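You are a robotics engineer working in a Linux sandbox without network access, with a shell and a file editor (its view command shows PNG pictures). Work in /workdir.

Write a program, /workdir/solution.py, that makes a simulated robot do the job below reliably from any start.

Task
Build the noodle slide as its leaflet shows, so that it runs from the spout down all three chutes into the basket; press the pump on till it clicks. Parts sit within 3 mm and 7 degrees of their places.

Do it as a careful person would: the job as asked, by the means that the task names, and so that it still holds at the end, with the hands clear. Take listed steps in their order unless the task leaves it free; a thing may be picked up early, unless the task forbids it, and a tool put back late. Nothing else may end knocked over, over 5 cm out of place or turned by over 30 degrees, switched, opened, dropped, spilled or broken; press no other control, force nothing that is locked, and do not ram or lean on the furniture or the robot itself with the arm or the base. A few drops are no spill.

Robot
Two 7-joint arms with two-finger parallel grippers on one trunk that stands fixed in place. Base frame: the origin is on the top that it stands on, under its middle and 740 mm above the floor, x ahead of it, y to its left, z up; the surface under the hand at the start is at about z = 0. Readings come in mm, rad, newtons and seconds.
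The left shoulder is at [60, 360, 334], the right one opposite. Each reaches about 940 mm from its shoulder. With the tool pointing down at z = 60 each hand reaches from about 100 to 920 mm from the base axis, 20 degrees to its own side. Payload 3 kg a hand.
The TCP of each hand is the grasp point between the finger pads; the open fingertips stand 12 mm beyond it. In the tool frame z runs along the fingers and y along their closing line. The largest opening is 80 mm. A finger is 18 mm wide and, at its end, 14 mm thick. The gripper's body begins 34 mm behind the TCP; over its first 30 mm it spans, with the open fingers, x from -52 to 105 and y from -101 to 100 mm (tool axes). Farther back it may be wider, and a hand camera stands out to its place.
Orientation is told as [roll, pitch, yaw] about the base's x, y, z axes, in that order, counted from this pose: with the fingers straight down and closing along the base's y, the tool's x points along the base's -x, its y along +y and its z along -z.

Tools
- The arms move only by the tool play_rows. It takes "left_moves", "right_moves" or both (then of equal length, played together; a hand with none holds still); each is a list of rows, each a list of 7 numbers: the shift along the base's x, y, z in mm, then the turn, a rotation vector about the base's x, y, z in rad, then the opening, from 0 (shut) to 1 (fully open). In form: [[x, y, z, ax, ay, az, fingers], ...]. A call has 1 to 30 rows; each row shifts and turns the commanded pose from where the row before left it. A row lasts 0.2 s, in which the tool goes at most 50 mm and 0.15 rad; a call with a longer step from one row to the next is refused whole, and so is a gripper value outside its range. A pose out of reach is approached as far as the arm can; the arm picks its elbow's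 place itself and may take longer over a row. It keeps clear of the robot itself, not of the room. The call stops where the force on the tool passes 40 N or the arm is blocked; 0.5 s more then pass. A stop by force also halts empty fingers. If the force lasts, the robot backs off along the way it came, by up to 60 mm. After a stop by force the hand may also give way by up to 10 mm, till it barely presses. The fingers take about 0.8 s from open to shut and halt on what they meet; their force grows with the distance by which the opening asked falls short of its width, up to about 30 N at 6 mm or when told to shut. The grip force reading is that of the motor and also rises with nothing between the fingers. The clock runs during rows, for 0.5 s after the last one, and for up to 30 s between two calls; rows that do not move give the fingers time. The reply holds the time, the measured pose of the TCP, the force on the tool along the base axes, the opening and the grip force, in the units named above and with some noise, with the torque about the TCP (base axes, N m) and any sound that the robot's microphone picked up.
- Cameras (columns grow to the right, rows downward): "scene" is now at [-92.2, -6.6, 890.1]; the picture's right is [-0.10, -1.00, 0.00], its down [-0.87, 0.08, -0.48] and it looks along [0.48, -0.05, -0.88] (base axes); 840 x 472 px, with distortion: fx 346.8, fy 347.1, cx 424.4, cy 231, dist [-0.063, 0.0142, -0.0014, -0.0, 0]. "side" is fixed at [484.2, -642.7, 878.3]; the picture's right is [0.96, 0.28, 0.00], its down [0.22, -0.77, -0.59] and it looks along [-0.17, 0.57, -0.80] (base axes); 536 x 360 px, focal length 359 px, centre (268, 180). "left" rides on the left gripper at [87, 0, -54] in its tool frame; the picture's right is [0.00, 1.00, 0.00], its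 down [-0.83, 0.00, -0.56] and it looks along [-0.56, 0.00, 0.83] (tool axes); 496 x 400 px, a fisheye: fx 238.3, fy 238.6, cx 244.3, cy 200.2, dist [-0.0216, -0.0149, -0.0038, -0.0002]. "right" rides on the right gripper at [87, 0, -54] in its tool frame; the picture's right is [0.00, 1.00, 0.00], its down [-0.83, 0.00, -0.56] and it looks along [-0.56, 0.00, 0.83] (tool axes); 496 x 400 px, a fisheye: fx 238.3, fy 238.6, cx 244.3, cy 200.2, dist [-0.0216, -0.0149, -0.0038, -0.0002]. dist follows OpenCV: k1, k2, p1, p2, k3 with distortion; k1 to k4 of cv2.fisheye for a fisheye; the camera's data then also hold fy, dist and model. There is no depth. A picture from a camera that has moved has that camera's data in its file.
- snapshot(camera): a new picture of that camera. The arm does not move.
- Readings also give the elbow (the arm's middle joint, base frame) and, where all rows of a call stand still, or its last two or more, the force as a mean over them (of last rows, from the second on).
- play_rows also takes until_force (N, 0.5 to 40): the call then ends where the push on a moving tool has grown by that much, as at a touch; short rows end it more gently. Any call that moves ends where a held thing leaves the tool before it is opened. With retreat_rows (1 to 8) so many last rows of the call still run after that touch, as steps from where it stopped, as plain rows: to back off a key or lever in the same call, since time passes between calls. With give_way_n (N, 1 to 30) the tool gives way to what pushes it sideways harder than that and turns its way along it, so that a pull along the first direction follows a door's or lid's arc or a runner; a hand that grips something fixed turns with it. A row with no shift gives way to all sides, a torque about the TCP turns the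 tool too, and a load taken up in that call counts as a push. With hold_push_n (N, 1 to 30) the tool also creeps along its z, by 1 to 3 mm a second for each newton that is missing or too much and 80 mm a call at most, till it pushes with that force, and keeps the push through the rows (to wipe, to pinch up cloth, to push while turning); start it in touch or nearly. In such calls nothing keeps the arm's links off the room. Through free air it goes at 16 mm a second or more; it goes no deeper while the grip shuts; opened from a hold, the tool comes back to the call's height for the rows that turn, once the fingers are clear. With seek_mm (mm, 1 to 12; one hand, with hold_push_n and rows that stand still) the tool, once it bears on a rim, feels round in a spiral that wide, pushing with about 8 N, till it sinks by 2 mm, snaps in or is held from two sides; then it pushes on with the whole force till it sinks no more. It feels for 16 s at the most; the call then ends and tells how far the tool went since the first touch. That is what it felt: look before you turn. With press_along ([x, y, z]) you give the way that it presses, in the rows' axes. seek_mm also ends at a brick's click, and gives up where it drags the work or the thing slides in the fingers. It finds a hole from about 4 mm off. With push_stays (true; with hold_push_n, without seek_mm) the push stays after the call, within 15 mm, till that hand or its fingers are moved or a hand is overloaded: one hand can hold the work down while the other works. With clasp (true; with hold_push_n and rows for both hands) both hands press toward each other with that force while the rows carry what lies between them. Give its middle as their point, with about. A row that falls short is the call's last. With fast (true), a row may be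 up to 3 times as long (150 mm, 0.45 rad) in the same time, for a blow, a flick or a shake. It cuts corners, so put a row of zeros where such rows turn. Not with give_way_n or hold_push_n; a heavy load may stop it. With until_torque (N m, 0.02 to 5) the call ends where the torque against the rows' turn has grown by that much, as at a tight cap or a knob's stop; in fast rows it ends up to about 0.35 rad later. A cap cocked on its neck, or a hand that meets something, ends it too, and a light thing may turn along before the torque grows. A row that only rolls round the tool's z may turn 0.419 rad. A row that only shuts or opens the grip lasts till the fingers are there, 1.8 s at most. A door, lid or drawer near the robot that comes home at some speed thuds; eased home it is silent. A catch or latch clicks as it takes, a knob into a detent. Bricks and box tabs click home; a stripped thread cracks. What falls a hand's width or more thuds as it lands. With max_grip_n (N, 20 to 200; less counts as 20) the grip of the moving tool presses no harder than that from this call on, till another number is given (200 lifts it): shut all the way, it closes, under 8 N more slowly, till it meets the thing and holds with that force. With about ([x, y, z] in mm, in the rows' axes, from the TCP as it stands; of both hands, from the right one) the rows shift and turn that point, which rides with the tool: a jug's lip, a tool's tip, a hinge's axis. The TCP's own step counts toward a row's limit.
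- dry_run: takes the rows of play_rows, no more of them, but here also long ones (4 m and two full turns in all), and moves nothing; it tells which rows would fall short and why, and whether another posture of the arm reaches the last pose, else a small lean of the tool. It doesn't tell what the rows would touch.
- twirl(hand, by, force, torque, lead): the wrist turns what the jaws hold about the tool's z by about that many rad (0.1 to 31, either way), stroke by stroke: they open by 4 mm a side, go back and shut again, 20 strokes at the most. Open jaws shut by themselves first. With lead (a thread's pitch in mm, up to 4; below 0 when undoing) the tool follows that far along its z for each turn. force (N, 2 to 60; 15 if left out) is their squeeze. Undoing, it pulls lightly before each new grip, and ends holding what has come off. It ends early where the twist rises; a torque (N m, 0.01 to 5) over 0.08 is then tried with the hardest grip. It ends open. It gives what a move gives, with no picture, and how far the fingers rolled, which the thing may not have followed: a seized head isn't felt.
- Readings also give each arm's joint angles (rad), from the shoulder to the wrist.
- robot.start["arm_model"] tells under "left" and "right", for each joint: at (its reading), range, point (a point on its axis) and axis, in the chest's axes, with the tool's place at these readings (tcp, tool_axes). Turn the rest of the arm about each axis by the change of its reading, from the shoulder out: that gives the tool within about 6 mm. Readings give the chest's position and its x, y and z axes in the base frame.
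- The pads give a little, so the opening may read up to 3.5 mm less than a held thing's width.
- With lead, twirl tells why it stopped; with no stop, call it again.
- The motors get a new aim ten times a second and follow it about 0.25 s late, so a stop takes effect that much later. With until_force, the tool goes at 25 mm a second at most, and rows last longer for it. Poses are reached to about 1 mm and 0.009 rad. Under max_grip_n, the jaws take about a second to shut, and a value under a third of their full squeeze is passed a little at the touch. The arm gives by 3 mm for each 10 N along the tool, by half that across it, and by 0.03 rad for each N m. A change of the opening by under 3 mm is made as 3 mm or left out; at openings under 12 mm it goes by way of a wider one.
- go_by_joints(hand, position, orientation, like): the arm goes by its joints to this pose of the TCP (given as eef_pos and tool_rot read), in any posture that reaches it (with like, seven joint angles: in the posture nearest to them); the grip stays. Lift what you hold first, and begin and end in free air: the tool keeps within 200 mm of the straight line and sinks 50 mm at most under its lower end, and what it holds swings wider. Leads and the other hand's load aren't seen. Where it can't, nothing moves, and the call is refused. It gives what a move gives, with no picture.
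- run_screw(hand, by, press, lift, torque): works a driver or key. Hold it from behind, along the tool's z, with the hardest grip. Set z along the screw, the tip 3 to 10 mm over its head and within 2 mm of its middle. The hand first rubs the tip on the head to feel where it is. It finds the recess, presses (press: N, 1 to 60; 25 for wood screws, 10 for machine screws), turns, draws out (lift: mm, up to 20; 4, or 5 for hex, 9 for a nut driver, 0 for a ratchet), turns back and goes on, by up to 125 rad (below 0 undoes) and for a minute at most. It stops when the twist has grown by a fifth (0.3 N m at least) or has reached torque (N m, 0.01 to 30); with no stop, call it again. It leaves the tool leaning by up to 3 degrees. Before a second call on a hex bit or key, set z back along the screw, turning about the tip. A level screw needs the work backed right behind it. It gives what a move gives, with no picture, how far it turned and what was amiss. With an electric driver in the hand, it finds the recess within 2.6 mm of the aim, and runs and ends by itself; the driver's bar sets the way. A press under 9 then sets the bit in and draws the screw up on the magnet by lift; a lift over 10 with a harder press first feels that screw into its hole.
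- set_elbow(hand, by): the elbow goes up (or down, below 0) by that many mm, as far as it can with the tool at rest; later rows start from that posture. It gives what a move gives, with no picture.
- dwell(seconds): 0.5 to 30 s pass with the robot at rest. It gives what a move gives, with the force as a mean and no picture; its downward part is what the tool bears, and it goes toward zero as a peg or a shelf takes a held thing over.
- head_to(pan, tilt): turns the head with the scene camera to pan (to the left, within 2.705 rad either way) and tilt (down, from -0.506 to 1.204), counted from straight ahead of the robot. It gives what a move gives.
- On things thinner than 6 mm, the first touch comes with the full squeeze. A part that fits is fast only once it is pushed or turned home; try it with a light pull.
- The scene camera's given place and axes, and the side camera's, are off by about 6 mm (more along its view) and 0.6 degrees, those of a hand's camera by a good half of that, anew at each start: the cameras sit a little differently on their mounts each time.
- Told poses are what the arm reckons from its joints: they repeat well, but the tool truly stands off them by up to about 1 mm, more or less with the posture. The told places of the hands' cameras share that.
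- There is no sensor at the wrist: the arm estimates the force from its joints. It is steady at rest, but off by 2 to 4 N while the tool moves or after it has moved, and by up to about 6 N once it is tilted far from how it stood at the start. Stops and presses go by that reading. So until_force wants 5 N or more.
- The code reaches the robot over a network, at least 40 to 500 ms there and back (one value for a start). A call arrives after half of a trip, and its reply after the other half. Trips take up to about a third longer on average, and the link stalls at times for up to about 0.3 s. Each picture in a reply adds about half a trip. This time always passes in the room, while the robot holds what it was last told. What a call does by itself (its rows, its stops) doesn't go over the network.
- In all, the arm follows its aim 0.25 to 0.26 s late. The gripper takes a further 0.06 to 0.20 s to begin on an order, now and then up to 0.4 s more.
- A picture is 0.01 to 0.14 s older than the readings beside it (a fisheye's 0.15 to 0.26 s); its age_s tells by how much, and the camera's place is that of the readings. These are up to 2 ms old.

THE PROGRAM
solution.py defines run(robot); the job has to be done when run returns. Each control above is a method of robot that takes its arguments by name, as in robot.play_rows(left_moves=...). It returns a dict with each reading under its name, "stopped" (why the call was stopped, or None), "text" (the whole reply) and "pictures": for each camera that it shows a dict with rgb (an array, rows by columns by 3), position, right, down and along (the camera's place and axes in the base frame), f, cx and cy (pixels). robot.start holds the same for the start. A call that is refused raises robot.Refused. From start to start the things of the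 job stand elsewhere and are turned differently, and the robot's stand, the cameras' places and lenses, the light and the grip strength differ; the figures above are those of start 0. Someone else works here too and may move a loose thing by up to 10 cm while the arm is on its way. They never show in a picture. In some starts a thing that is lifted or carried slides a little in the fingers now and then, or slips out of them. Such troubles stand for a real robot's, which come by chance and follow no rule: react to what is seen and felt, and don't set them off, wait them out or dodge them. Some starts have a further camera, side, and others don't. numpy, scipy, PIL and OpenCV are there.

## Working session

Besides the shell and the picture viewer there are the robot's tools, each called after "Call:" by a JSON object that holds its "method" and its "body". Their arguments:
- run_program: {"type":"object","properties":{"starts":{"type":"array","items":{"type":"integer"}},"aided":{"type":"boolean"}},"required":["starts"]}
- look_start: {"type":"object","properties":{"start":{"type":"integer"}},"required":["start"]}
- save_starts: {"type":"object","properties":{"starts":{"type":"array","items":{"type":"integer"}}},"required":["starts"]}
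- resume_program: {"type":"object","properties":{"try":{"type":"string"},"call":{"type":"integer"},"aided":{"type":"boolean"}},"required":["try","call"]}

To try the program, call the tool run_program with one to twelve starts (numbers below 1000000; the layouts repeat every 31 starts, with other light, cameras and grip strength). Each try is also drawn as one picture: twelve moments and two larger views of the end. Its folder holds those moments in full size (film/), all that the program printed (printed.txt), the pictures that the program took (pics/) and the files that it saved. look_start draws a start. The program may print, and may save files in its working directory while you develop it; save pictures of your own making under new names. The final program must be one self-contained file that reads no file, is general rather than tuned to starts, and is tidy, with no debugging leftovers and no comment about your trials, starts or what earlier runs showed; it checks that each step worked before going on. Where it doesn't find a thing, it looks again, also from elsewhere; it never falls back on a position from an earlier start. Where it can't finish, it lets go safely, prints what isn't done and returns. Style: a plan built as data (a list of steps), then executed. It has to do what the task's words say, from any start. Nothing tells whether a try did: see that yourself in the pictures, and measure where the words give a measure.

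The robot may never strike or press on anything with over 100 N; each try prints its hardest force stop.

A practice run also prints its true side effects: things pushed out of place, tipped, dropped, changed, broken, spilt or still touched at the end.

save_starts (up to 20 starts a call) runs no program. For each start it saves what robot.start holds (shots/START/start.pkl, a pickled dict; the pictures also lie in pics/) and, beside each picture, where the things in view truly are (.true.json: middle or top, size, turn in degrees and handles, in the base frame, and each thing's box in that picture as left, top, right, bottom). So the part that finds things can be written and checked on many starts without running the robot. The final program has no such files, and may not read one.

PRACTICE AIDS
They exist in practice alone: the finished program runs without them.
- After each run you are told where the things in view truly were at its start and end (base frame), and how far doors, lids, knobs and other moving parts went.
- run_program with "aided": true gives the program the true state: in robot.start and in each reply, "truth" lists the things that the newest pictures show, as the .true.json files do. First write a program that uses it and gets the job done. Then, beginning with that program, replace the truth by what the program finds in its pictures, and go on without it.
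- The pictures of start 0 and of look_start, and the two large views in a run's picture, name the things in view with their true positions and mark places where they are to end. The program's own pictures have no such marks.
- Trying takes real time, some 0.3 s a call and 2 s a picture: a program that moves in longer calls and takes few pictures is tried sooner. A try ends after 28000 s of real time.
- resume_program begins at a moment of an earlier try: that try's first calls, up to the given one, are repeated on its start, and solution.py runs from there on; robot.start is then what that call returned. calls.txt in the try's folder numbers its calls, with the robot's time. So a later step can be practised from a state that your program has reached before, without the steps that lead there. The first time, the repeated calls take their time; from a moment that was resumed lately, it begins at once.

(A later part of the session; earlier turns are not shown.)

Call:
{"method": "run_program", "body": {"starts": [93,94,95,96,97,98,99,100,101,102,103,104]}}

```text
start 93: the program ran to its end; ended at 1325 s after 522 calls; force stops 0; side effects: somen dish on the floor; picture: runs/022_start93/film.png
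truly, at the start (base frame, mm): noodle slide basin middle [367.0, -2.0, 25.0], turned -85.0 degrees; bamboo joint middle [414.0, -419.0, 36.0], turned -106.0 degrees; bamboo chute middle [559.0, 322.0, 17.0], turned 73.0 degrees; bamboo joint middle [274.0, -307.0, 36.0], turned 21.0 degrees; bamboo joint middle [183.0, -354.0, 28.0], turned 161.0 degrees; bamboo chute middle [364.0, 299.0, 32.0], turned -85.0 degrees; bamboo joint middle [464.0, -335.0, 36.0], turned -18.0 degrees; bamboo joint middle [163.0, -421.0, 15.0], turned 101.0 degrees; bamboo joint middle [356.0, -342.0, 36.0], turned -159.0 degrees; bamboo chute middle [445.0, 293.0, 32.0], turned -83.0 degrees; noodle basket middle [477.0, -216.0, 33.0], turned -14.0 degrees; spring onion dish middle [368.0, -280.0, 25.0], turned 90.0 degrees; riser pipe middle [465.0, -405.0, 85.0], turned -90.0 degrees; water spout middle [384.0, 432.0, 27.0], turned 4.0 degrees; water pump middle [328.0, -416.0, 28.0], turned 172.0 degrees; noodle slide leaflet middle [656.0, -16.0, 133.0], turned -93.0 degrees
truly, at the end (base frame, mm): noodle slide basin middle [367.0, -2.0, 25.0], turned -85.0 degrees; bamboo joint middle [414.0, -419.0, 36.0], turned -106.0 degrees; bamboo chute middle [559.0, 322.0, 17.0], turned 73.0 degrees; bamboo joint middle [274.0, -307.0, 36.0], turned 21.0 degrees; bamboo joint middle [183.0, -354.0, 28.0], turned 161.0 degrees; bamboo chute middle [364.0, 299.0, 32.0], turned -85.0 degrees; bamboo joint middle [464.0, -335.0, 36.0], turned -18.0 degrees; bamboo joint middle [163.0, -421.0, 15.0], turned 101.0 degrees; bamboo joint middle [356.0, -342.0, 36.0], turned -159.0 degrees; bamboo chute middle [445.0, 293.0, 32.0], turned -83.0 degrees; noodle basket middle [477.0, -216.0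, 33.0], turned -14.0 degrees; spring onion dish middle [52.0, -762.0, -723.0], turned -84.0 degrees; riser pipe middle [465.0, -405.0, 85.0], turned -90.0 degrees; water spout middle [384.0, 432.0, 27.0], turned 4.0 degrees; water pump middle [328.0, -412.0, 28.0], turned 91.0 degrees
fit dish (red post): the right hand does not get to its resting place
fit dish (red post): the right hand does not get to its resting place
fit dish (red post): the right hand does not get to its resting place
fit dish (red post): the right hand does not get to its resting place
fit dish (red post): the right hand does not get to its resting place
fit dish (red post): the right hand does not get to its resting place
fit dish (red post): the right hand does not get to its resting place
fit dish (red post): the right hand does not get to its resting place
fit dish (red post): the dish is not where it was
fit dish (red post): the dish is not where it was
fit dish (red post): the dish is not where it was
fit dish (red post): the dish is not where it was
fit dish (red post): no dish can be taken
fit dish (red post): no dish can be taken
Not done: fit dish (red post), fit basket (ring), fit pump (black post), press pump (black post), fit joint (first green post), fit chute (first green post), fit joint (second green post), fit joint (second green post), fit chute (second green post), fit joint (third green post), fit joint (third green post), fit joint (third green post), fit chute (third green post), fit riser (black post), fit spout (black post), inspect basin (all)
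calls 522 pics 108 cpu 165 clock [1324.3]

start 94: the program ran to its end; ended at 276 s after 120 calls; force stops 0; side effects: none; picture: runs/022_start94/film.png
truly, at the start (base frame, mm): noodle slide basin middle [388.0, 103.0, 25.0], turned -91.0 degrees; bamboo joint middle [264.0, -99.0, 36.0], turned -99.0 degrees; bamboo chute middle [219.0, 359.0, 32.0], turned 57.0 degrees; bamboo joint middle [240.0, -195.0, 36.0], turned -90.0 degrees; bamboo joint middle [171.0, -51.0, 15.0], turned 47.0 degrees; bamboo chute middle [375.0, 358.0, 32.0], turned -69.0 degrees; bamboo joint middle [442.0, -57.0, 27.0], turned 176.0 degrees; bamboo joint middle [393.0, -156.0, 36.0], turned 131.0 degrees; bamboo joint middle [214.0, -346.0, 36.0], turned -168.0 degrees; bamboo chute middle [455.0, 366.0, 32.0], turned -90.0 degrees; noodle basket middle [523.0, -188.0, 31.0], turned -61.0 degrees; spring onion dish middle [304.0, -308.0, 25.0], turned 109.0 degrees; riser pipe middle [465.0, -305.0, 85.0], turned -90.0 degrees; water spout middle [297.0, 507.0, 26.0], turned -166.0 degrees; water pump middle [382.0, -263.0, 28.0], turned -155.0 degrees; noodle slide leaflet middle [644.0, 122.0, 133.0], turned -86.0 degrees
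truly, at the end (base frame, mm): noodle slide basin middle [388.0, 103.0, 25.0], turned -91.0 degrees; bamboo joint middle [264.0, -99.0, 36.0], turned -99.0 degrees; bamboo chute middle [219.0, 359.0, 32.0], turned 57.0 degrees; bamboo joint middle [240.0, -195.0, 36.0], turned -90.0 degrees; bamboo joint middle [171.0, -51.0, 15.0], turned 47.0 degrees; bamboo chute middle [375.0, 358.0, 32.0], turned -69.0 degrees; bamboo joint middle [442.0, -57.0, 27.0], turned 176.0 degrees; bamboo joint middle [393.0, -156.0, 36.0], turned 131.0 degrees; bamboo joint middle [214.0, -346.0, 36.0], turned -168.0 degrees; bamboo chute middle [455.0, 366.0, 32.0], turned -90.0 degrees; noodle basket middle [327.0, 179.0, 29.0], turned -26.0 degrees; spring onion dish middle [397.0, 133.0, 53.0], turned -91.0 degrees; riser pipe middle [465.0, -305.0, 85.0], turned -90.0 degrees; water spout middle [297.0, 507.0, 26.0], turned -166.0 degrees; water pump middle [379.0, -260.0, 28.0], turned 137.0 degrees; bamboo joint board middle [355.0, -215.0, 11.0], turned -90.0 degrees
fit pump (black post): the pump is not where it was
fit pump (black post): the right hand can't get up
fit pump (black post): the right hand can't get up
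fit pump (black post): the right hand can't get up
fit pump (black post): the right hand can't get up
fit pump (black post): the right hand can't get up
fit pump (black post): the right hand can't get up
fit pump (black post): the right hand can't get up
fit pump (black post): the right hand can't get up
fit pump (black post): the right hand can't get up
fit pump (black post): the right hand can't get up
fit pump (black post): the right hand can't get up
fit pump (black post): the right hand can't get up
fit pump (black post): the right hand can't get up
fit pump (black post): the right hand can't get up
fit pump (black post): the right hand can't get up
fit pump (black post): the right hand can't get up
fit pump (black post): the right hand can't get up
fit pump (black post): the right hand can't get up
fit pump (black post): the right hand can't get up
clear the hands: the right hand can't get up
clear the hands: the right hand can't get up
clear the hands: the right hand can't get up
Not done: fit pump (black post), press pump (black post), fit joint (first green post), fit chute (first green post), fit joint (second green post), fit joint (second green post), fit chute (second green post), fit joint (third green post), fit joint (third green post), fit joint (third green post), fit chute (third green post), fit riser (black post), fit spout (black post), inspect basin (all)
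calls 120 pics 27 cpu 54 clock [275.5]

start 95: the program did not end by itself; ended at 294 s after 144 calls; force stops 1, the hardest at 40 N; side effects: none; picture: runs/022_start95/film.png
truly, at the start (base frame, mm): noodle slide basin middle [357.0, 196.0, 25.0], turned -84.0 degrees; bamboo joint middle [202.0, 13.0, 36.0], turned -95.0 degrees; bamboo chute middle [194.0, 520.0, 32.0], turned 7.0 degrees; bamboo joint middle [358.0, -18.0, 36.0], turned -20.0 degrees; bamboo joint middle [385.0, -86.0, 36.0], turned -72.0 degrees; bamboo chute middle [344.0, 471.0, 32.0], turned -88.0 degrees; bamboo joint middle [210.0, -42.0, 36.0], turned -5.0 degrees; bamboo joint middle [317.0, -74.0, 36.0], turned -117.0 degrees; bamboo joint middle [301.0, -4.0, 36.0], turned -154.0 degrees; bamboo chute middle [466.0, 496.0, 32.0], turned -177.0 degrees; noodle basket middle [492.0, -91.0, 33.0], turned 169.0 degrees; spring onion dish middle [399.0, -183.0, 25.0], turned 14.0 degrees; riser pipe middle [465.0, -205.0, 85.0], turned -90.0 degrees; water spout middle [296.0, 622.0, 26.0], turned 114.0 degrees; water pump middle [299.0, -263.0, 25.0], turned -49.0 degrees; chute board middle [343.0, 500.0, 11.0], turned -88.0 degrees
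truly, at the end (base frame, mm): noodle slide basin middle [357.0, 196.0, 25.0], turned -84.0 degrees; bamboo joint middle [202.0, 13.0, 36.0], turned -95.0 degrees; bamboo chute middle [194.0, 520.0, 32.0], turned 7.0 degrees; bamboo joint middle [437.0, -58.0, 23.0], turned 63.0 degrees; bamboo joint middle [385.0, -86.0, 36.0], turned -72.0 degrees; bamboo chute middle [344.0, 471.0, 32.0], turned -88.0 degrees; bamboo joint middle [210.0, -42.0, 36.0], turned -5.0 degrees; bamboo joint middle [317.0, -74.0, 36.0], turned -117.0 degrees; bamboo joint middle [292.0, 151.0, 64.0], turned -173.0 degrees; bamboo chute middle [466.0, 496.0, 32.0], turned -177.0 degrees; noodle basket middle [287.0, 265.0, 29.0], turned -135.0 degrees; spring onion dish middle [362.0, 227.0, 53.0], turned 96.0 degrees; riser pipe middle [465.0, -205.0, 85.0], turned -90.0 degrees; water spout middle [296.0, 622.0, 26.0], turned 114.0 degrees; water pump middle [416.0, 310.0, 66.0], turned -83.0 degrees; bamboo joint board middle [355.0, -115.0, 11.0], turned -90.0 degrees

start 96: the simulator could not run this start; take another

start 97: the simulator could not run this start; take another

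start 98: the program ran to its end; ended at 519 s after 223 calls; force stops 0; side effects: none; picture: runs/022_start98/film.png
truly, at the start (base frame, mm): noodle slide basin middle [323.0, 93.0, 25.0], turned -85.0 degrees; bamboo joint middle [205.0, -315.0, 36.0], turned -17.0 degrees; bamboo chute middle [230.0, 399.0, 32.0], turned -110.0 degrees; bamboo joint middle [219.0, -218.0, 36.0], turned 19.0 degrees; bamboo joint middle [373.0, -130.0, 36.0], turned 88.0 degrees; bamboo chute middle [342.0, 378.0, 32.0], turned -83.0 degrees; bamboo joint middle [265.0, -338.0, 36.0], turned -68.0 degrees; bamboo joint middle [211.0, -104.0, 36.0], turned -70.0 degrees; bamboo joint middle [273.0, -272.0, 36.0], turned -15.0 degrees; bamboo chute middle [480.0, 401.0, 32.0], turned -90.0 degrees; noodle basket middle [481.0, -157.0, 33.0], turned 2.0 degrees; spring onion dish middle [461.0, -243.0, 25.0], turned -95.0 degrees; riser pipe middle [465.0, -305.0, 85.0], turned -90.0 degrees; water spout middle [315.0, 533.0, 26.0], turned 174.0 degrees; water pump middle [338.0, -342.0, 28.0], turned 30.0 degrees; noodle slide leaflet middle [651.0, 48.0, 133.0], turned -94.0 degrees
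truly, at the end (base frame, mm): noodle slide basin middle [323.0, 93.0, 25.0], turned -85.0 degrees; bamboo joint middle [205.0, -315.0, 36.0], turned -17.0 degrees; bamboo chute middle [230.0, 399.0, 32.0], turned -110.0 degrees; bamboo joint middle [219.0, -218.0, 36.0], turned 18.0 degrees; bamboo joint middle [373.0, -130.0, 36.0], turned 88.0 degrees; bamboo chute middle [342.0, 378.0, 32.0], turned -83.0 degrees; bamboo joint middle [262.0, -339.0, 36.0], turned -67.0 degrees; bamboo joint middle [211.0, -104.0, 36.0], turned -70.0 degrees; bamboo joint middle [273.0, -272.0, 36.0], turned -15.0 degrees; bamboo chute middle [480.0, 401.0, 32.0], turned -90.0 degrees; noodle basket middle [255.0, 163.0, 29.0], turned 98.0 degrees; spring onion dish middle [328.0, 123.0, 53.0], turned -83.0 degrees; riser pipe middle [465.0, -305.0, 85.0], turned -90.0 degrees; water spout middle [315.0, 533.0, 26.0], turned 174.0 degrees; water pump middle [300.0, -310.0, 28.0], turned 110.0 degrees
fit pump (black post): the pump is not where it was
fit pump (black post): the pump is not in the fingers as it should be
fit pump (black post): the pump is not in the fingers as it should be
fit pump (black post): no pump can be taken
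fit pump (black post): no pump can be taken
fit pump (black post): no pump can be taken
fit pump (black post): no pump can be taken
fit pump (black post): no pump can be taken
fit pump (black post): no pump can be taken
fit pump (black post): no pump can be taken
Not done: fit pump (black post), press pump (black post), fit joint (first green post), fit chute (first green post), fit joint (second green post), fit joint (second green post), fit chute (second green post), fit joint (third green post), fit joint (third green post), fit joint (third green post), fit chute (third green post), fit riser (black post), fit spout (black post), inspect basin (all)
calls 223 pics 61 cpu 116 clock [518.5]

start 99: the program ran to its end; ended at 1458 s after 606 calls; force stops 0; side effects: none; picture: runs/022_start99/film.png
truly, at the start (base frame, mm): noodle slide basin middle [378.0, 106.0, 25.0], turned -91.0 degrees; bamboo joint middle [447.0, -231.0, 36.0], turned 174.0 degrees; bamboo chute middle [213.0, 388.0, 32.0], turned 127.0 degrees; bamboo joint middle [202.0, -38.0, 15.0], turned 179.0 degrees; bamboo joint middle [542.0, -266.0, 15.0], turned 92.0 degrees; bamboo chute middle [324.0, 370.0, 32.0], turned -91.0 degrees; bamboo joint middle [283.0, -311.0, 36.0], turned 15.0 degrees; bamboo joint middle [367.0, -57.0, 25.0], turned -180.0 degrees; bamboo joint middle [161.0, -126.0, 15.0], turned -94.0 degrees; bamboo chute middle [519.0, 409.0, 24.0], turned 50.0 degrees; noodle basket middle [455.0, -135.0, 33.0], turned -90.0 degrees; spring onion dish middle [167.0, -250.0, 19.0], turned -19.0 degrees; riser pipe middle [465.0, -305.0, 85.0], turned -90.0 degrees; water spout middle [430.0, 558.0, 17.0], turned 55.0 degrees; water pump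 middle [377.0, -167.0, 28.0], turned 53.0 degrees; noodle slide leaflet middle [647.0, 70.0, 133.0], turned -89.0 degrees
truly, at the end (base frame, mm): noodle slide basin middle [378.0, 106.0, 25.0], turned -91.0 degrees; bamboo joint middle [307.0, 70.0, 64.0], turned -92.0 degrees; bamboo chute middle [364.0, -2.0, 32.0], turned -94.0 degrees; bamboo joint middle [448.0, 102.0, 64.0], turned 179.0 degrees; bamboo joint middle [448.0, 102.0, 148.0], turned -180.0 degrees; bamboo chute middle [307.0, 69.0, 102.0], turned 86.0 degrees; bamboo joint middle [394.0, 16.0, 64.0], turned -2.0 degrees; bamboo joint middle [394.0, 16.0, 106.0], turned 89.0 degrees; bamboo joint middle [448.0, 102.0, 106.0], turned -90.0 degrees; bamboo chute middle [396.0, 16.0, 144.0], turned 179.0 degrees; noodle basket middle [318.0, 183.0, 29.0], turned -117.0 degrees; spring onion dish middle [386.0, 136.0, 53.0], turned -1.0 degrees; riser pipe middle [465.0, -305.0, 85.0], turned -90.0 degrees; water spout middle [430.0, 558.0, 17.0], turned 55.0 degrees; water pump middle [450.0, 213.0, 66.0], turned 89.0 degrees
fit basket (ring): the fingers did not get hold of the basket
fit basket (ring): the basket is not where it was
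fit pump (black post): the pump is not where it was
fit joint (second green post): the fingers did not get hold of the joint
fit joint (second green post): the right hand finds no clear way to the left one
fit chute (second green post): the chute has slipped out of the fingers
fit joint (third green post): the right hand finds no clear way to the left one
fit chute (third green post): no chute can be taken
fit chute (third green post): no chute can be taken
fit chute (third green post): no chute can be taken
fit chute (third green post): no chute can be taken
fit chute (third green post): no chute can be taken
fit chute (third green post): no chute can be taken
fit chute (third green post): no chute can be taken
fit chute (third green post): no chute can be taken
fit chute (third green post): no chute can be taken
fit chute (third green post): no chute can be taken
Not done: fit chute (third green post), fit riser (black post), fit spout (black post), inspect basin (all)
calls 606 pics 148 cpu 212 clock [1458.0]

start 100: the program ran to its end; ended at 750 s after 246 calls; force stops 0; side effects: none; picture: runs/022_start100/film.png
truly, at the start (base frame, mm): noodle slide basin middle [369.0, -5.0, 25.0], turned -92.0 degrees; bamboo joint middle [218.0, -197.0, 36.0], turned -18.0 degrees; bamboo chute middle [186.0, 188.0, 24.0], turned -90.0 degrees; bamboo joint middle [365.0, -403.0, 36.0], turned 114.0 degrees; bamboo joint middle [243.0, -419.0, 36.0], turned -143.0 degrees; bamboo chute middle [319.0, 345.0, 32.0], turned 87.0 degrees; bamboo joint middle [376.0, -161.0, 30.0], turned 162.0 degrees; bamboo joint middle [351.0, -230.0, 36.0], turned 168.0 degrees; bamboo joint middle [266.0, -292.0, 36.0], turned 86.0 degrees; bamboo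 chute middle [404.0, 205.0, 32.0], turned 180.0 degrees; noodle basket middle [455.0, -235.0, 33.0], turned -90.0 degrees; spring onion dish middle [545.0, -336.0, 19.0], turned 153.0 degrees; riser pipe middle [465.0, -405.0, 85.0], turned -90.0 degrees; water spout middle [475.0, 401.0, 26.0], turned 136.0 degrees; water pump middle [217.0, -346.0, 28.0], turned 65.0 degrees; noodle slide leaflet middle [653.0, -41.0, 133.0], turned -90.0 degrees
truly, at the end (base frame, mm): noodle slide basin middle [369.0, -5.0, 25.0], turned -92.0 degrees; bamboo joint middle [218.0, -197.0, 36.0], turned -18.0 degrees; bamboo chute middle [186.0, 188.0, 24.0], turned -90.0 degrees; bamboo joint middle [365.0, -403.0, 36.0], turned 114.0 degrees; bamboo joint middle [243.0, -419.0, 36.0], turned -143.0 degrees; bamboo chute middle [319.0, 345.0, 32.0], turned 87.0 degrees; bamboo joint middle [376.0, -161.0, 30.0], turned 162.0 degrees; bamboo joint middle [351.0, -230.0, 36.0], turned 168.0 degrees; bamboo joint middle [266.0, -292.0, 36.0], turned 86.0 degrees; bamboo chute middle [404.0, 205.0, 32.0], turned 180.0 degrees; noodle basket middle [310.0, 73.0, 29.0], turned -106.0 degrees; spring onion dish middle [378.0, 25.0, 53.0], turned 88.0 degrees; riser pipe middle [465.0, -405.0, 85.0], turned -90.0 degrees; water spout middle [475.0, 401.0, 26.0], turned 136.0 degrees; water pump middle [219.0, -343.0, 28.0], turned 60.0 degrees
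fit dish (red post): the right hand ended 198 mm and 85 degrees short (stopped in row 8 (right hand): the held thing left the tool; the commanded pose is now the measured one)
fit pump (black post): the left hand ended 69 mm and 0 degrees short (None)
fit pump (black post): the left hand ended 56 mm and 29 degrees short (None)
fit pump (black post): the left hand ended 38 mm and 0 degrees short (None)
fit pump (black post): the left hand ended 53 mm and 1 degrees short (None)
fit pump (black post): the left hand ended 72 mm and 0 degrees short (None)
fit pump (black post): no pump can be taken
fit pump (black post): no pump can be taken
fit pump (black post): no pump can be taken
fit pump (black post): no pump can be taken
fit pump (black post): no pump can be taken
Not done: fit pump (black post), press pump (black post), fit joint (first green post), fit chute (first green post), fit joint (second green post), fit joint (second green post), fit chute (second green post), fit joint (third green post), fit joint (third green post), fit joint (third green post), fit chute (third green post), fit riser (black post), fit spout (black post), inspect basin (all)
calls 246 pics 67 cpu 182 clock [750.3]

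start 101: the program ran to its end; ended at 901 s after 412 calls; force stops 0; side effects: none; picture: runs/022_start101/film.png
truly, at the start (base frame, mm): noodle slide basin middle [360.0, 195.0, 25.0], turned -88.0 degrees; bamboo joint middle [239.0, -51.0, 36.0], turned -179.0 degrees; bamboo chute middle [193.0, 502.0, 24.0], turned 165.0 degrees; bamboo joint middle [362.0, -4.0, 36.0], turned 13.0 degrees; bamboo joint middle [238.0, -198.0, 36.0], turned -52.0 degrees; bamboo chute middle [350.0, 448.0, 32.0], turned -89.0 degrees; bamboo joint middle [349.0, -109.0, 36.0], turned -111.0 degrees; bamboo joint middle [311.0, 37.0, 32.0], turned -167.0 degrees; bamboo joint middle [302.0, -231.0, 36.0], turned 43.0 degrees; bamboo chute middle [529.0, 490.0, 30.0], turned -26.0 degrees; noodle basket middle [480.0, -17.0, 33.0], turned -95.0 degrees; spring onion dish middle [433.0, -125.0, 25.0], turned 28.0 degrees; riser pipe middle [465.0, -205.0, 85.0], turned -90.0 degrees; water spout middle [437.0, 643.0, 26.0], turned 79.0 degrees; water pump middle [629.0, -204.0, 20.0], turned 175.0 degrees; chute board middle [362.0, 505.0, 11.0], turned -92.0 degrees
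truly, at the end (base frame, mm): noodle slide basin middle [360.0, 195.0, 25.0], turned -88.0 degrees; bamboo joint middle [381.0, 106.0, 64.0], turned -177.0 degrees; bamboo chute middle [382.0, 106.0, 144.0], turned -178.0 degrees; bamboo joint middle [291.0, 155.0, 64.0], turned 2.0 degrees; bamboo joint middle [430.0, 195.0, 64.0], turned 2.0 degrees; bamboo chute middle [291.0, 154.0, 102.0], turned 92.0 degrees; bamboo joint middle [381.0, 106.0, 106.0], turned -87.0 degrees; bamboo joint middle [430.0, 195.0, 148.0], turned 2.0 degrees; bamboo joint middle [430.0, 195.0, 106.0], turned 3.0 degrees; bamboo chute middle [430.0, 196.0, 186.0], turned -88.0 degrees; noodle basket middle [294.0, 268.0, 29.0], turned -73.0 degrees; spring onion dish middle [367.0, 225.0, 53.0], turned 93.0 degrees; riser pipe middle [426.0, 306.0, 158.0], turned 2.0 degrees; water spout middle [426.0, 288.0, 239.0], turned -88.0 degrees; water pump middle [426.0, 306.0, 66.0], turned -178.0 degrees
fit pump (black post): the pump is not where it was
fit chute (second green post): the chute has slid in the fingers
fit joint (third green post): the joint has slid in the fingers
fit joint (third green post): the joint has slid in the fingers
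The slide is built.
calls 412 pics 97 cpu 165 clock [900.7]

start 102: the program ran to its end; ended at 1860 s after 702 calls; force stops 2, the hardest at 47 N; side effects: none; picture: runs/022_start102/film.png
truly, at the start (base frame, mm): noodle slide basin middle [339.0, 153.0, 25.0], turned 89.0 degrees; bamboo joint middle [163.0, -268.0, 15.0], turned -98.0 degrees; bamboo chute middle [217.0, 420.0, 32.0], turned -42.0 degrees; bamboo joint middle [273.0, -5.0, 27.0], turned 67.0 degrees; bamboo joint middle [252.0, -84.0, 36.0], turned -40.0 degrees; bamboo chute middle [360.0, 436.0, 32.0], turned -92.0 degrees; bamboo joint middle [250.0, -277.0, 36.0], turned 83.0 degrees; bamboo joint middle [546.0, -246.0, 15.0], turned -89.0 degrees; bamboo joint middle [303.0, -178.0, 36.0], turned -60.0 degrees; bamboo chute middle [460.0, 433.0, 32.0], turned -92.0 degrees; noodle basket middle [527.0, -152.0, 30.0], turned 82.0 degrees; spring onion dish middle [382.0, -142.0, 25.0], turned 48.0 degrees; riser pipe middle [465.0, -255.0, 85.0], turned -90.0 degrees; water spout middle [433.0, 574.0, 26.0], turned -152.0 degrees; water pump middle [197.0, -175.0, 28.0], turned -151.0 degrees; noodle slide leaflet middle [651.0, 221.0, 133.0], turned -92.0 degrees
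truly, at the end (base frame, mm): noodle slide basin middle [339.0, 153.0, 25.0], turned 89.0 degrees; bamboo joint middle [270.0, 157.0, 64.0], turned -2.0 degrees; bamboo chute middle [323.0, 244.0, 144.0], turned -2.0 degrees; bamboo joint middle [461.0, -86.0, 36.0], turned 4.0 degrees; bamboo joint middle [410.0, 189.0, 64.0], turned -1.0 degrees; bamboo chute middle [410.0, 190.0, 102.0], turned -91.0 degrees; bamboo joint middle [323.0, 243.0, 64.0], turned -91.0 degrees; bamboo joint middle [270.0, 157.0, 106.0], turned 176.0 degrees; bamboo joint middle [324.0, 243.0, 106.0], turned -91.0 degrees; bamboo chute middle [460.0, 433.0, 32.0], turned -92.0 degrees; noodle basket middle [400.0, 77.0, 29.0], turned -44.0 degrees; spring onion dish middle [331.0, 123.0, 53.0], turned 89.0 degrees; riser pipe middle [465.0, -255.0, 85.0], turned -90.0 degrees; water spout middle [433.0, 574.0, 26.0], turned -152.0 degrees; water pump middle [268.0, 46.0, 66.0], turned -90.0 degrees
fit pump (black post): the pump is not where it was
fit joint (second green post): the joint is not where it was
fit joint (second green post): the joint is not in its place
fit joint (second green post): the joint did not get over its place
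fit joint (second green post): the fingers did not get hold of the joint
fit joint (second green post): the joint is not where it was
fit joint (second green post): the joint is not where it was
fit joint (second green post): the joint is not where it was
fit joint (third green post): the right hand ended 478 mm and 166 degrees short (stopped in row 11 (right hand): the held thing left the tool; the commanded pose is now the measured one)
fit joint (third green post): no joint can be taken
fit joint (third green post): no joint can be taken
fit joint (third green post): no joint can be taken
fit joint (third green post): no joint can be taken
fit joint (third green post): no joint can be taken
fit joint (third green post): no joint can be taken
fit joint (third green post): no joint can be taken
fit joint (third green post): no joint can be taken
fit joint (third green post): no joint can be taken
fit joint (third green post): no joint can be taken
Not done: fit joint (third green post), fit chute (third green post), fit riser (black post), fit spout (black post), inspect basin (all)
calls 702 pics 174 cpu 354 clock [1860.3]

start 103: the program did not end by itself; ended at 246 s after 114 calls; force stops 0; side effects: none; picture: runs/022_start103/film.png
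truly, at the start (base frame, mm): noodle slide basin middle [380.0, 173.0, 25.0], turned -173.0 degrees; bamboo joint middle [551.0, -215.0, 15.0], turned 95.0 degrees; bamboo chute middle [178.0, 491.0, 26.0], turned 19.0 degrees; bamboo joint middle [219.0, -243.0, 36.0], turned 80.0 degrees; bamboo joint middle [230.0, -78.0, 36.0], turned 65.0 degrees; bamboo chute middle [367.0, 465.0, 32.0], turned 74.0 degrees; bamboo joint middle [310.0, -25.0, 36.0], turned -90.0 degrees; bamboo joint middle [329.0, -280.0, 15.0], turned -178.0 degrees; bamboo joint middle [299.0, -152.0, 36.0], turned 103.0 degrees; bamboo chute middle [452.0, 484.0, 32.0], turned -95.0 degrees; noodle basket middle [455.0, -35.0, 33.0], turned -90.0 degrees; spring onion dish middle [426.0, -124.0, 25.0], turned -176.0 degrees; riser pipe middle [465.0, -205.0, 85.0], turned -90.0 degrees; water spout middle [465.0, 604.0, 26.0], turned -8.0 degrees; water pump middle [251.0, -2.0, 28.0], turned 2.0 degrees; noodle slide leaflet middle [660.0, 209.0, 133.0], turned -88.0 degrees
truly, at the end (base frame, mm): noodle slide basin middle [380.0, 173.0, 25.0], turned -173.0 degrees; bamboo joint middle [551.0, -215.0, 15.0], turned 95.0 degrees; bamboo chute middle [178.0, 491.0, 26.0], turned 19.0 degrees; bamboo joint middle [219.0, -243.0, 36.0], turned 80.0 degrees; bamboo joint middle [230.0, -78.0, 36.0], turned 65.0 degrees; bamboo chute middle [367.0, 465.0, 32.0], turned 74.0 degrees; bamboo joint middle [310.0, -25.0, 36.0], turned -90.0 degrees; bamboo joint middle [329.0, -280.0, 15.0], turned -178.0 degrees; bamboo joint middle [299.0, -152.0, 36.0], turned 103.0 degrees; bamboo chute middle [452.0, 484.0, 32.0], turned -95.0 degrees; noodle basket middle [447.0, 244.0, 29.0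], turned -97.0 degrees; spring onion dish middle [411.0, 169.0, 53.0], turned -173.0 degrees; riser pipe middle [465.0, -205.0, 85.0], turned -90.0 degrees; water spout middle [465.0, 604.0, 26.0], turned -8.0 degrees; water pump middle [255.0, -3.0, 28.0], turned -12.0 degrees; bamboo joint board middle [355.0, -115.0, 11.0], turned -90.0 degrees
fit pump (black post): the pump is not where it was

start 104: the program ran to its end; ended at 1444 s after 597 calls; force stops 1, the hardest at 57 N; side effects: none; picture: runs/022_start104/film.png
truly, at the start (base frame, mm): noodle slide basin middle [366.0, 94.0, 25.0], turned -88.0 degrees; bamboo joint middle [239.0, -292.0, 36.0], turned 21.0 degrees; bamboo chute middle [207.0, 434.0, 32.0], turned -13.0 degrees; bamboo joint middle [463.0, -224.0, 36.0], turned -139.0 degrees; bamboo joint middle [351.0, -114.0, 36.0], turned -74.0 degrees; bamboo chute middle [341.0, 374.0, 32.0], turned -92.0 degrees; bamboo joint middle [369.0, -199.0, 36.0], turned 19.0 degrees; bamboo joint middle [352.0, -321.0, 36.0], turned 5.0 degrees; bamboo joint middle [400.0, -320.0, 36.0], turned 163.0 degrees; bamboo chute middle [490.0, 474.0, 32.0], turned -76.0 degrees; noodle basket middle [477.0, -124.0, 33.0], turned -98.0 degrees; spring onion dish middle [238.0, -197.0, 25.0], turned 121.0 degrees; riser pipe middle [457.0, -300.0, 85.0], turned -91.0 degrees; water spout middle [252.0, 279.0, 26.0], turned 8.0 degrees; water pump middle [225.0, -120.0, 28.0], turned -169.0 degrees; noodle slide leaflet middle [662.0, 6.0, 133.0], turned -88.0 degrees
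truly, at the end (base frame, mm): noodle slide basin middle [366.0, 94.0, 25.0], turned -88.0 degrees; bamboo joint middle [436.0, 93.0, 148.0], turned -179.0 degrees; bamboo chute middle [386.0, 4.0, 144.0], turned -179.0 degrees; bamboo joint middle [385.0, 4.0, 106.0], turned -89.0 degrees; bamboo joint middle [296.0, 54.0, 64.0], turned -88.0 degrees; bamboo chute middle [296.0, 53.0, 102.0], turned 91.0 degrees; bamboo joint middle [386.0, 4.0, 64.0], turned 91.0 degrees; bamboo joint middle [436.0, 93.0, 64.0], turned -89.0 degrees; bamboo joint middle [436.0, 93.0, 106.0], turned 1.0 degrees; bamboo chute middle [436.0, 94.0, 186.0], turned -89.0 degrees; noodle basket middle [301.0, 167.0, 29.0], turned -144.0 degrees; spring onion dish middle [373.0, 124.0, 53.0], turned -178.0 degrees; riser pipe middle [433.0, 203.0, 158.0], turned 92.0 degrees; water spout middle [103.0, 253.0, 11.0], turned -178.0 degrees; water pump middle [432.0, 204.0, 66.0], turned -178.0 degrees
fit pump (black post): the pump is not where it was
fit joint (third green post): the left hand ended 192 mm and 20 degrees short (stopped in row 16 (left hand): the held thing left the tool; the commanded pose is now the measured one)
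fit riser (black post): the right hand ended 485 mm and 4 degrees short (stopped in row 8 (right hand): the held thing left the tool; the commanded pose is now the measured one)
fit spout (black post): the right hand ended 221 mm and 96 degrees short (stopped in row 5 (right hand): the held thing left the tool; the commanded pose is now the measured one)
fit spout (black post): no spout can be taken
fit spout (black post): no spout can be taken
fit spout (black post): no spout can be taken
fit spout (black post): no spout can be taken
fit spout (black post): no spout can be taken
fit spout (black post): no spout can be taken
fit spout (black post): no spout can be taken
fit spout (black post): no spout can be taken
fit spout (black post): no spout can be taken
Not done: fit spout (black post), inspect basin (all)
calls 597 pics 143 cpu 235 clock [1443.8]
```

```bash
cd /workdir; free -m; for s in 95 103; do ls -la runs/022_start$s | head -20; tail -5 runs/022_start$s/calls.txt; tail -5 runs/022_start$s/printed.txt; tail -5 runs/022_start$s/notes.txt; done; ls runs | tail -14; df -h /workdir | tail -1
```

```text
               total        used        free      shared  buff/cache   available
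Mem:            3987         394        3588          13         256        3593
Swap:              0           0           0
total 1564
drwxr-xr-x  4 agent agent    4096 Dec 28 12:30 .
drwxr-xr-x 46 agent agent    4096 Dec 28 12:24 ..
-rw-r--r--  1 agent agent    3014 Jan  1  1970 calls.txt
drwxr-xr-x  2 agent agent    4096 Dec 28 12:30 film
-rw-r--r--  1 agent agent 1455845 Jan  1  1970 film.png
drwxr-xr-x  2 agent agent    4096 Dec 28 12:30 pics
-rw-r--r--  1 agent agent       0 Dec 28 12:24 printed.txt
-rw-r--r--  1 agent agent  121306 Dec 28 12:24 solution.py
140 289.9 s play_rows
141 290.0 s snapshot
142 291.3 s play_rows
143 293.7 s play_rows
144 293.8 s snapshot
total 1632
drwxr-xr-x  4 agent agent    4096 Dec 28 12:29 .
drwxr-xr-x 46 agent agent    4096 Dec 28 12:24 ..
-rw-r--r--  1 agent agent    2360 Jan  1  1970 calls.txt
drwxr-xr-x  2 agent agent    4096 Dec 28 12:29 film
-rw-r--r--  1 agent agent 1519663 Jan  1  1970 film.png
drwxr-xr-x  2 agent agent    4096 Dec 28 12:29 pics
-rw-r--r--  1 agent agent      52 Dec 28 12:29 printed.txt
-rw-r--r--  1 agent agent  121306 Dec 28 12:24 solution.py
110 240.5 s go_by_joints
111 242.5 s play_rows
112 242.7 s snapshot
113 245.8 s play_rows
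114 245.9 s snapshot
fit pump (black post): the pump is not where it was
020_start67
021_start5
022_start100
022_start101
022_start102
022_start103
022_start104
022_start93
022_start94
022_start95
022_start96
022_start97
022_start98
022_start99
/dev/vda        252G  4.1G   78G   6% /tail: cannot open 'runs/022_start95/notes.txt' for reading: No such file or directory
tail: cannot open 'runs/022_start103/notes.txt' for reading: No such file or directory
```

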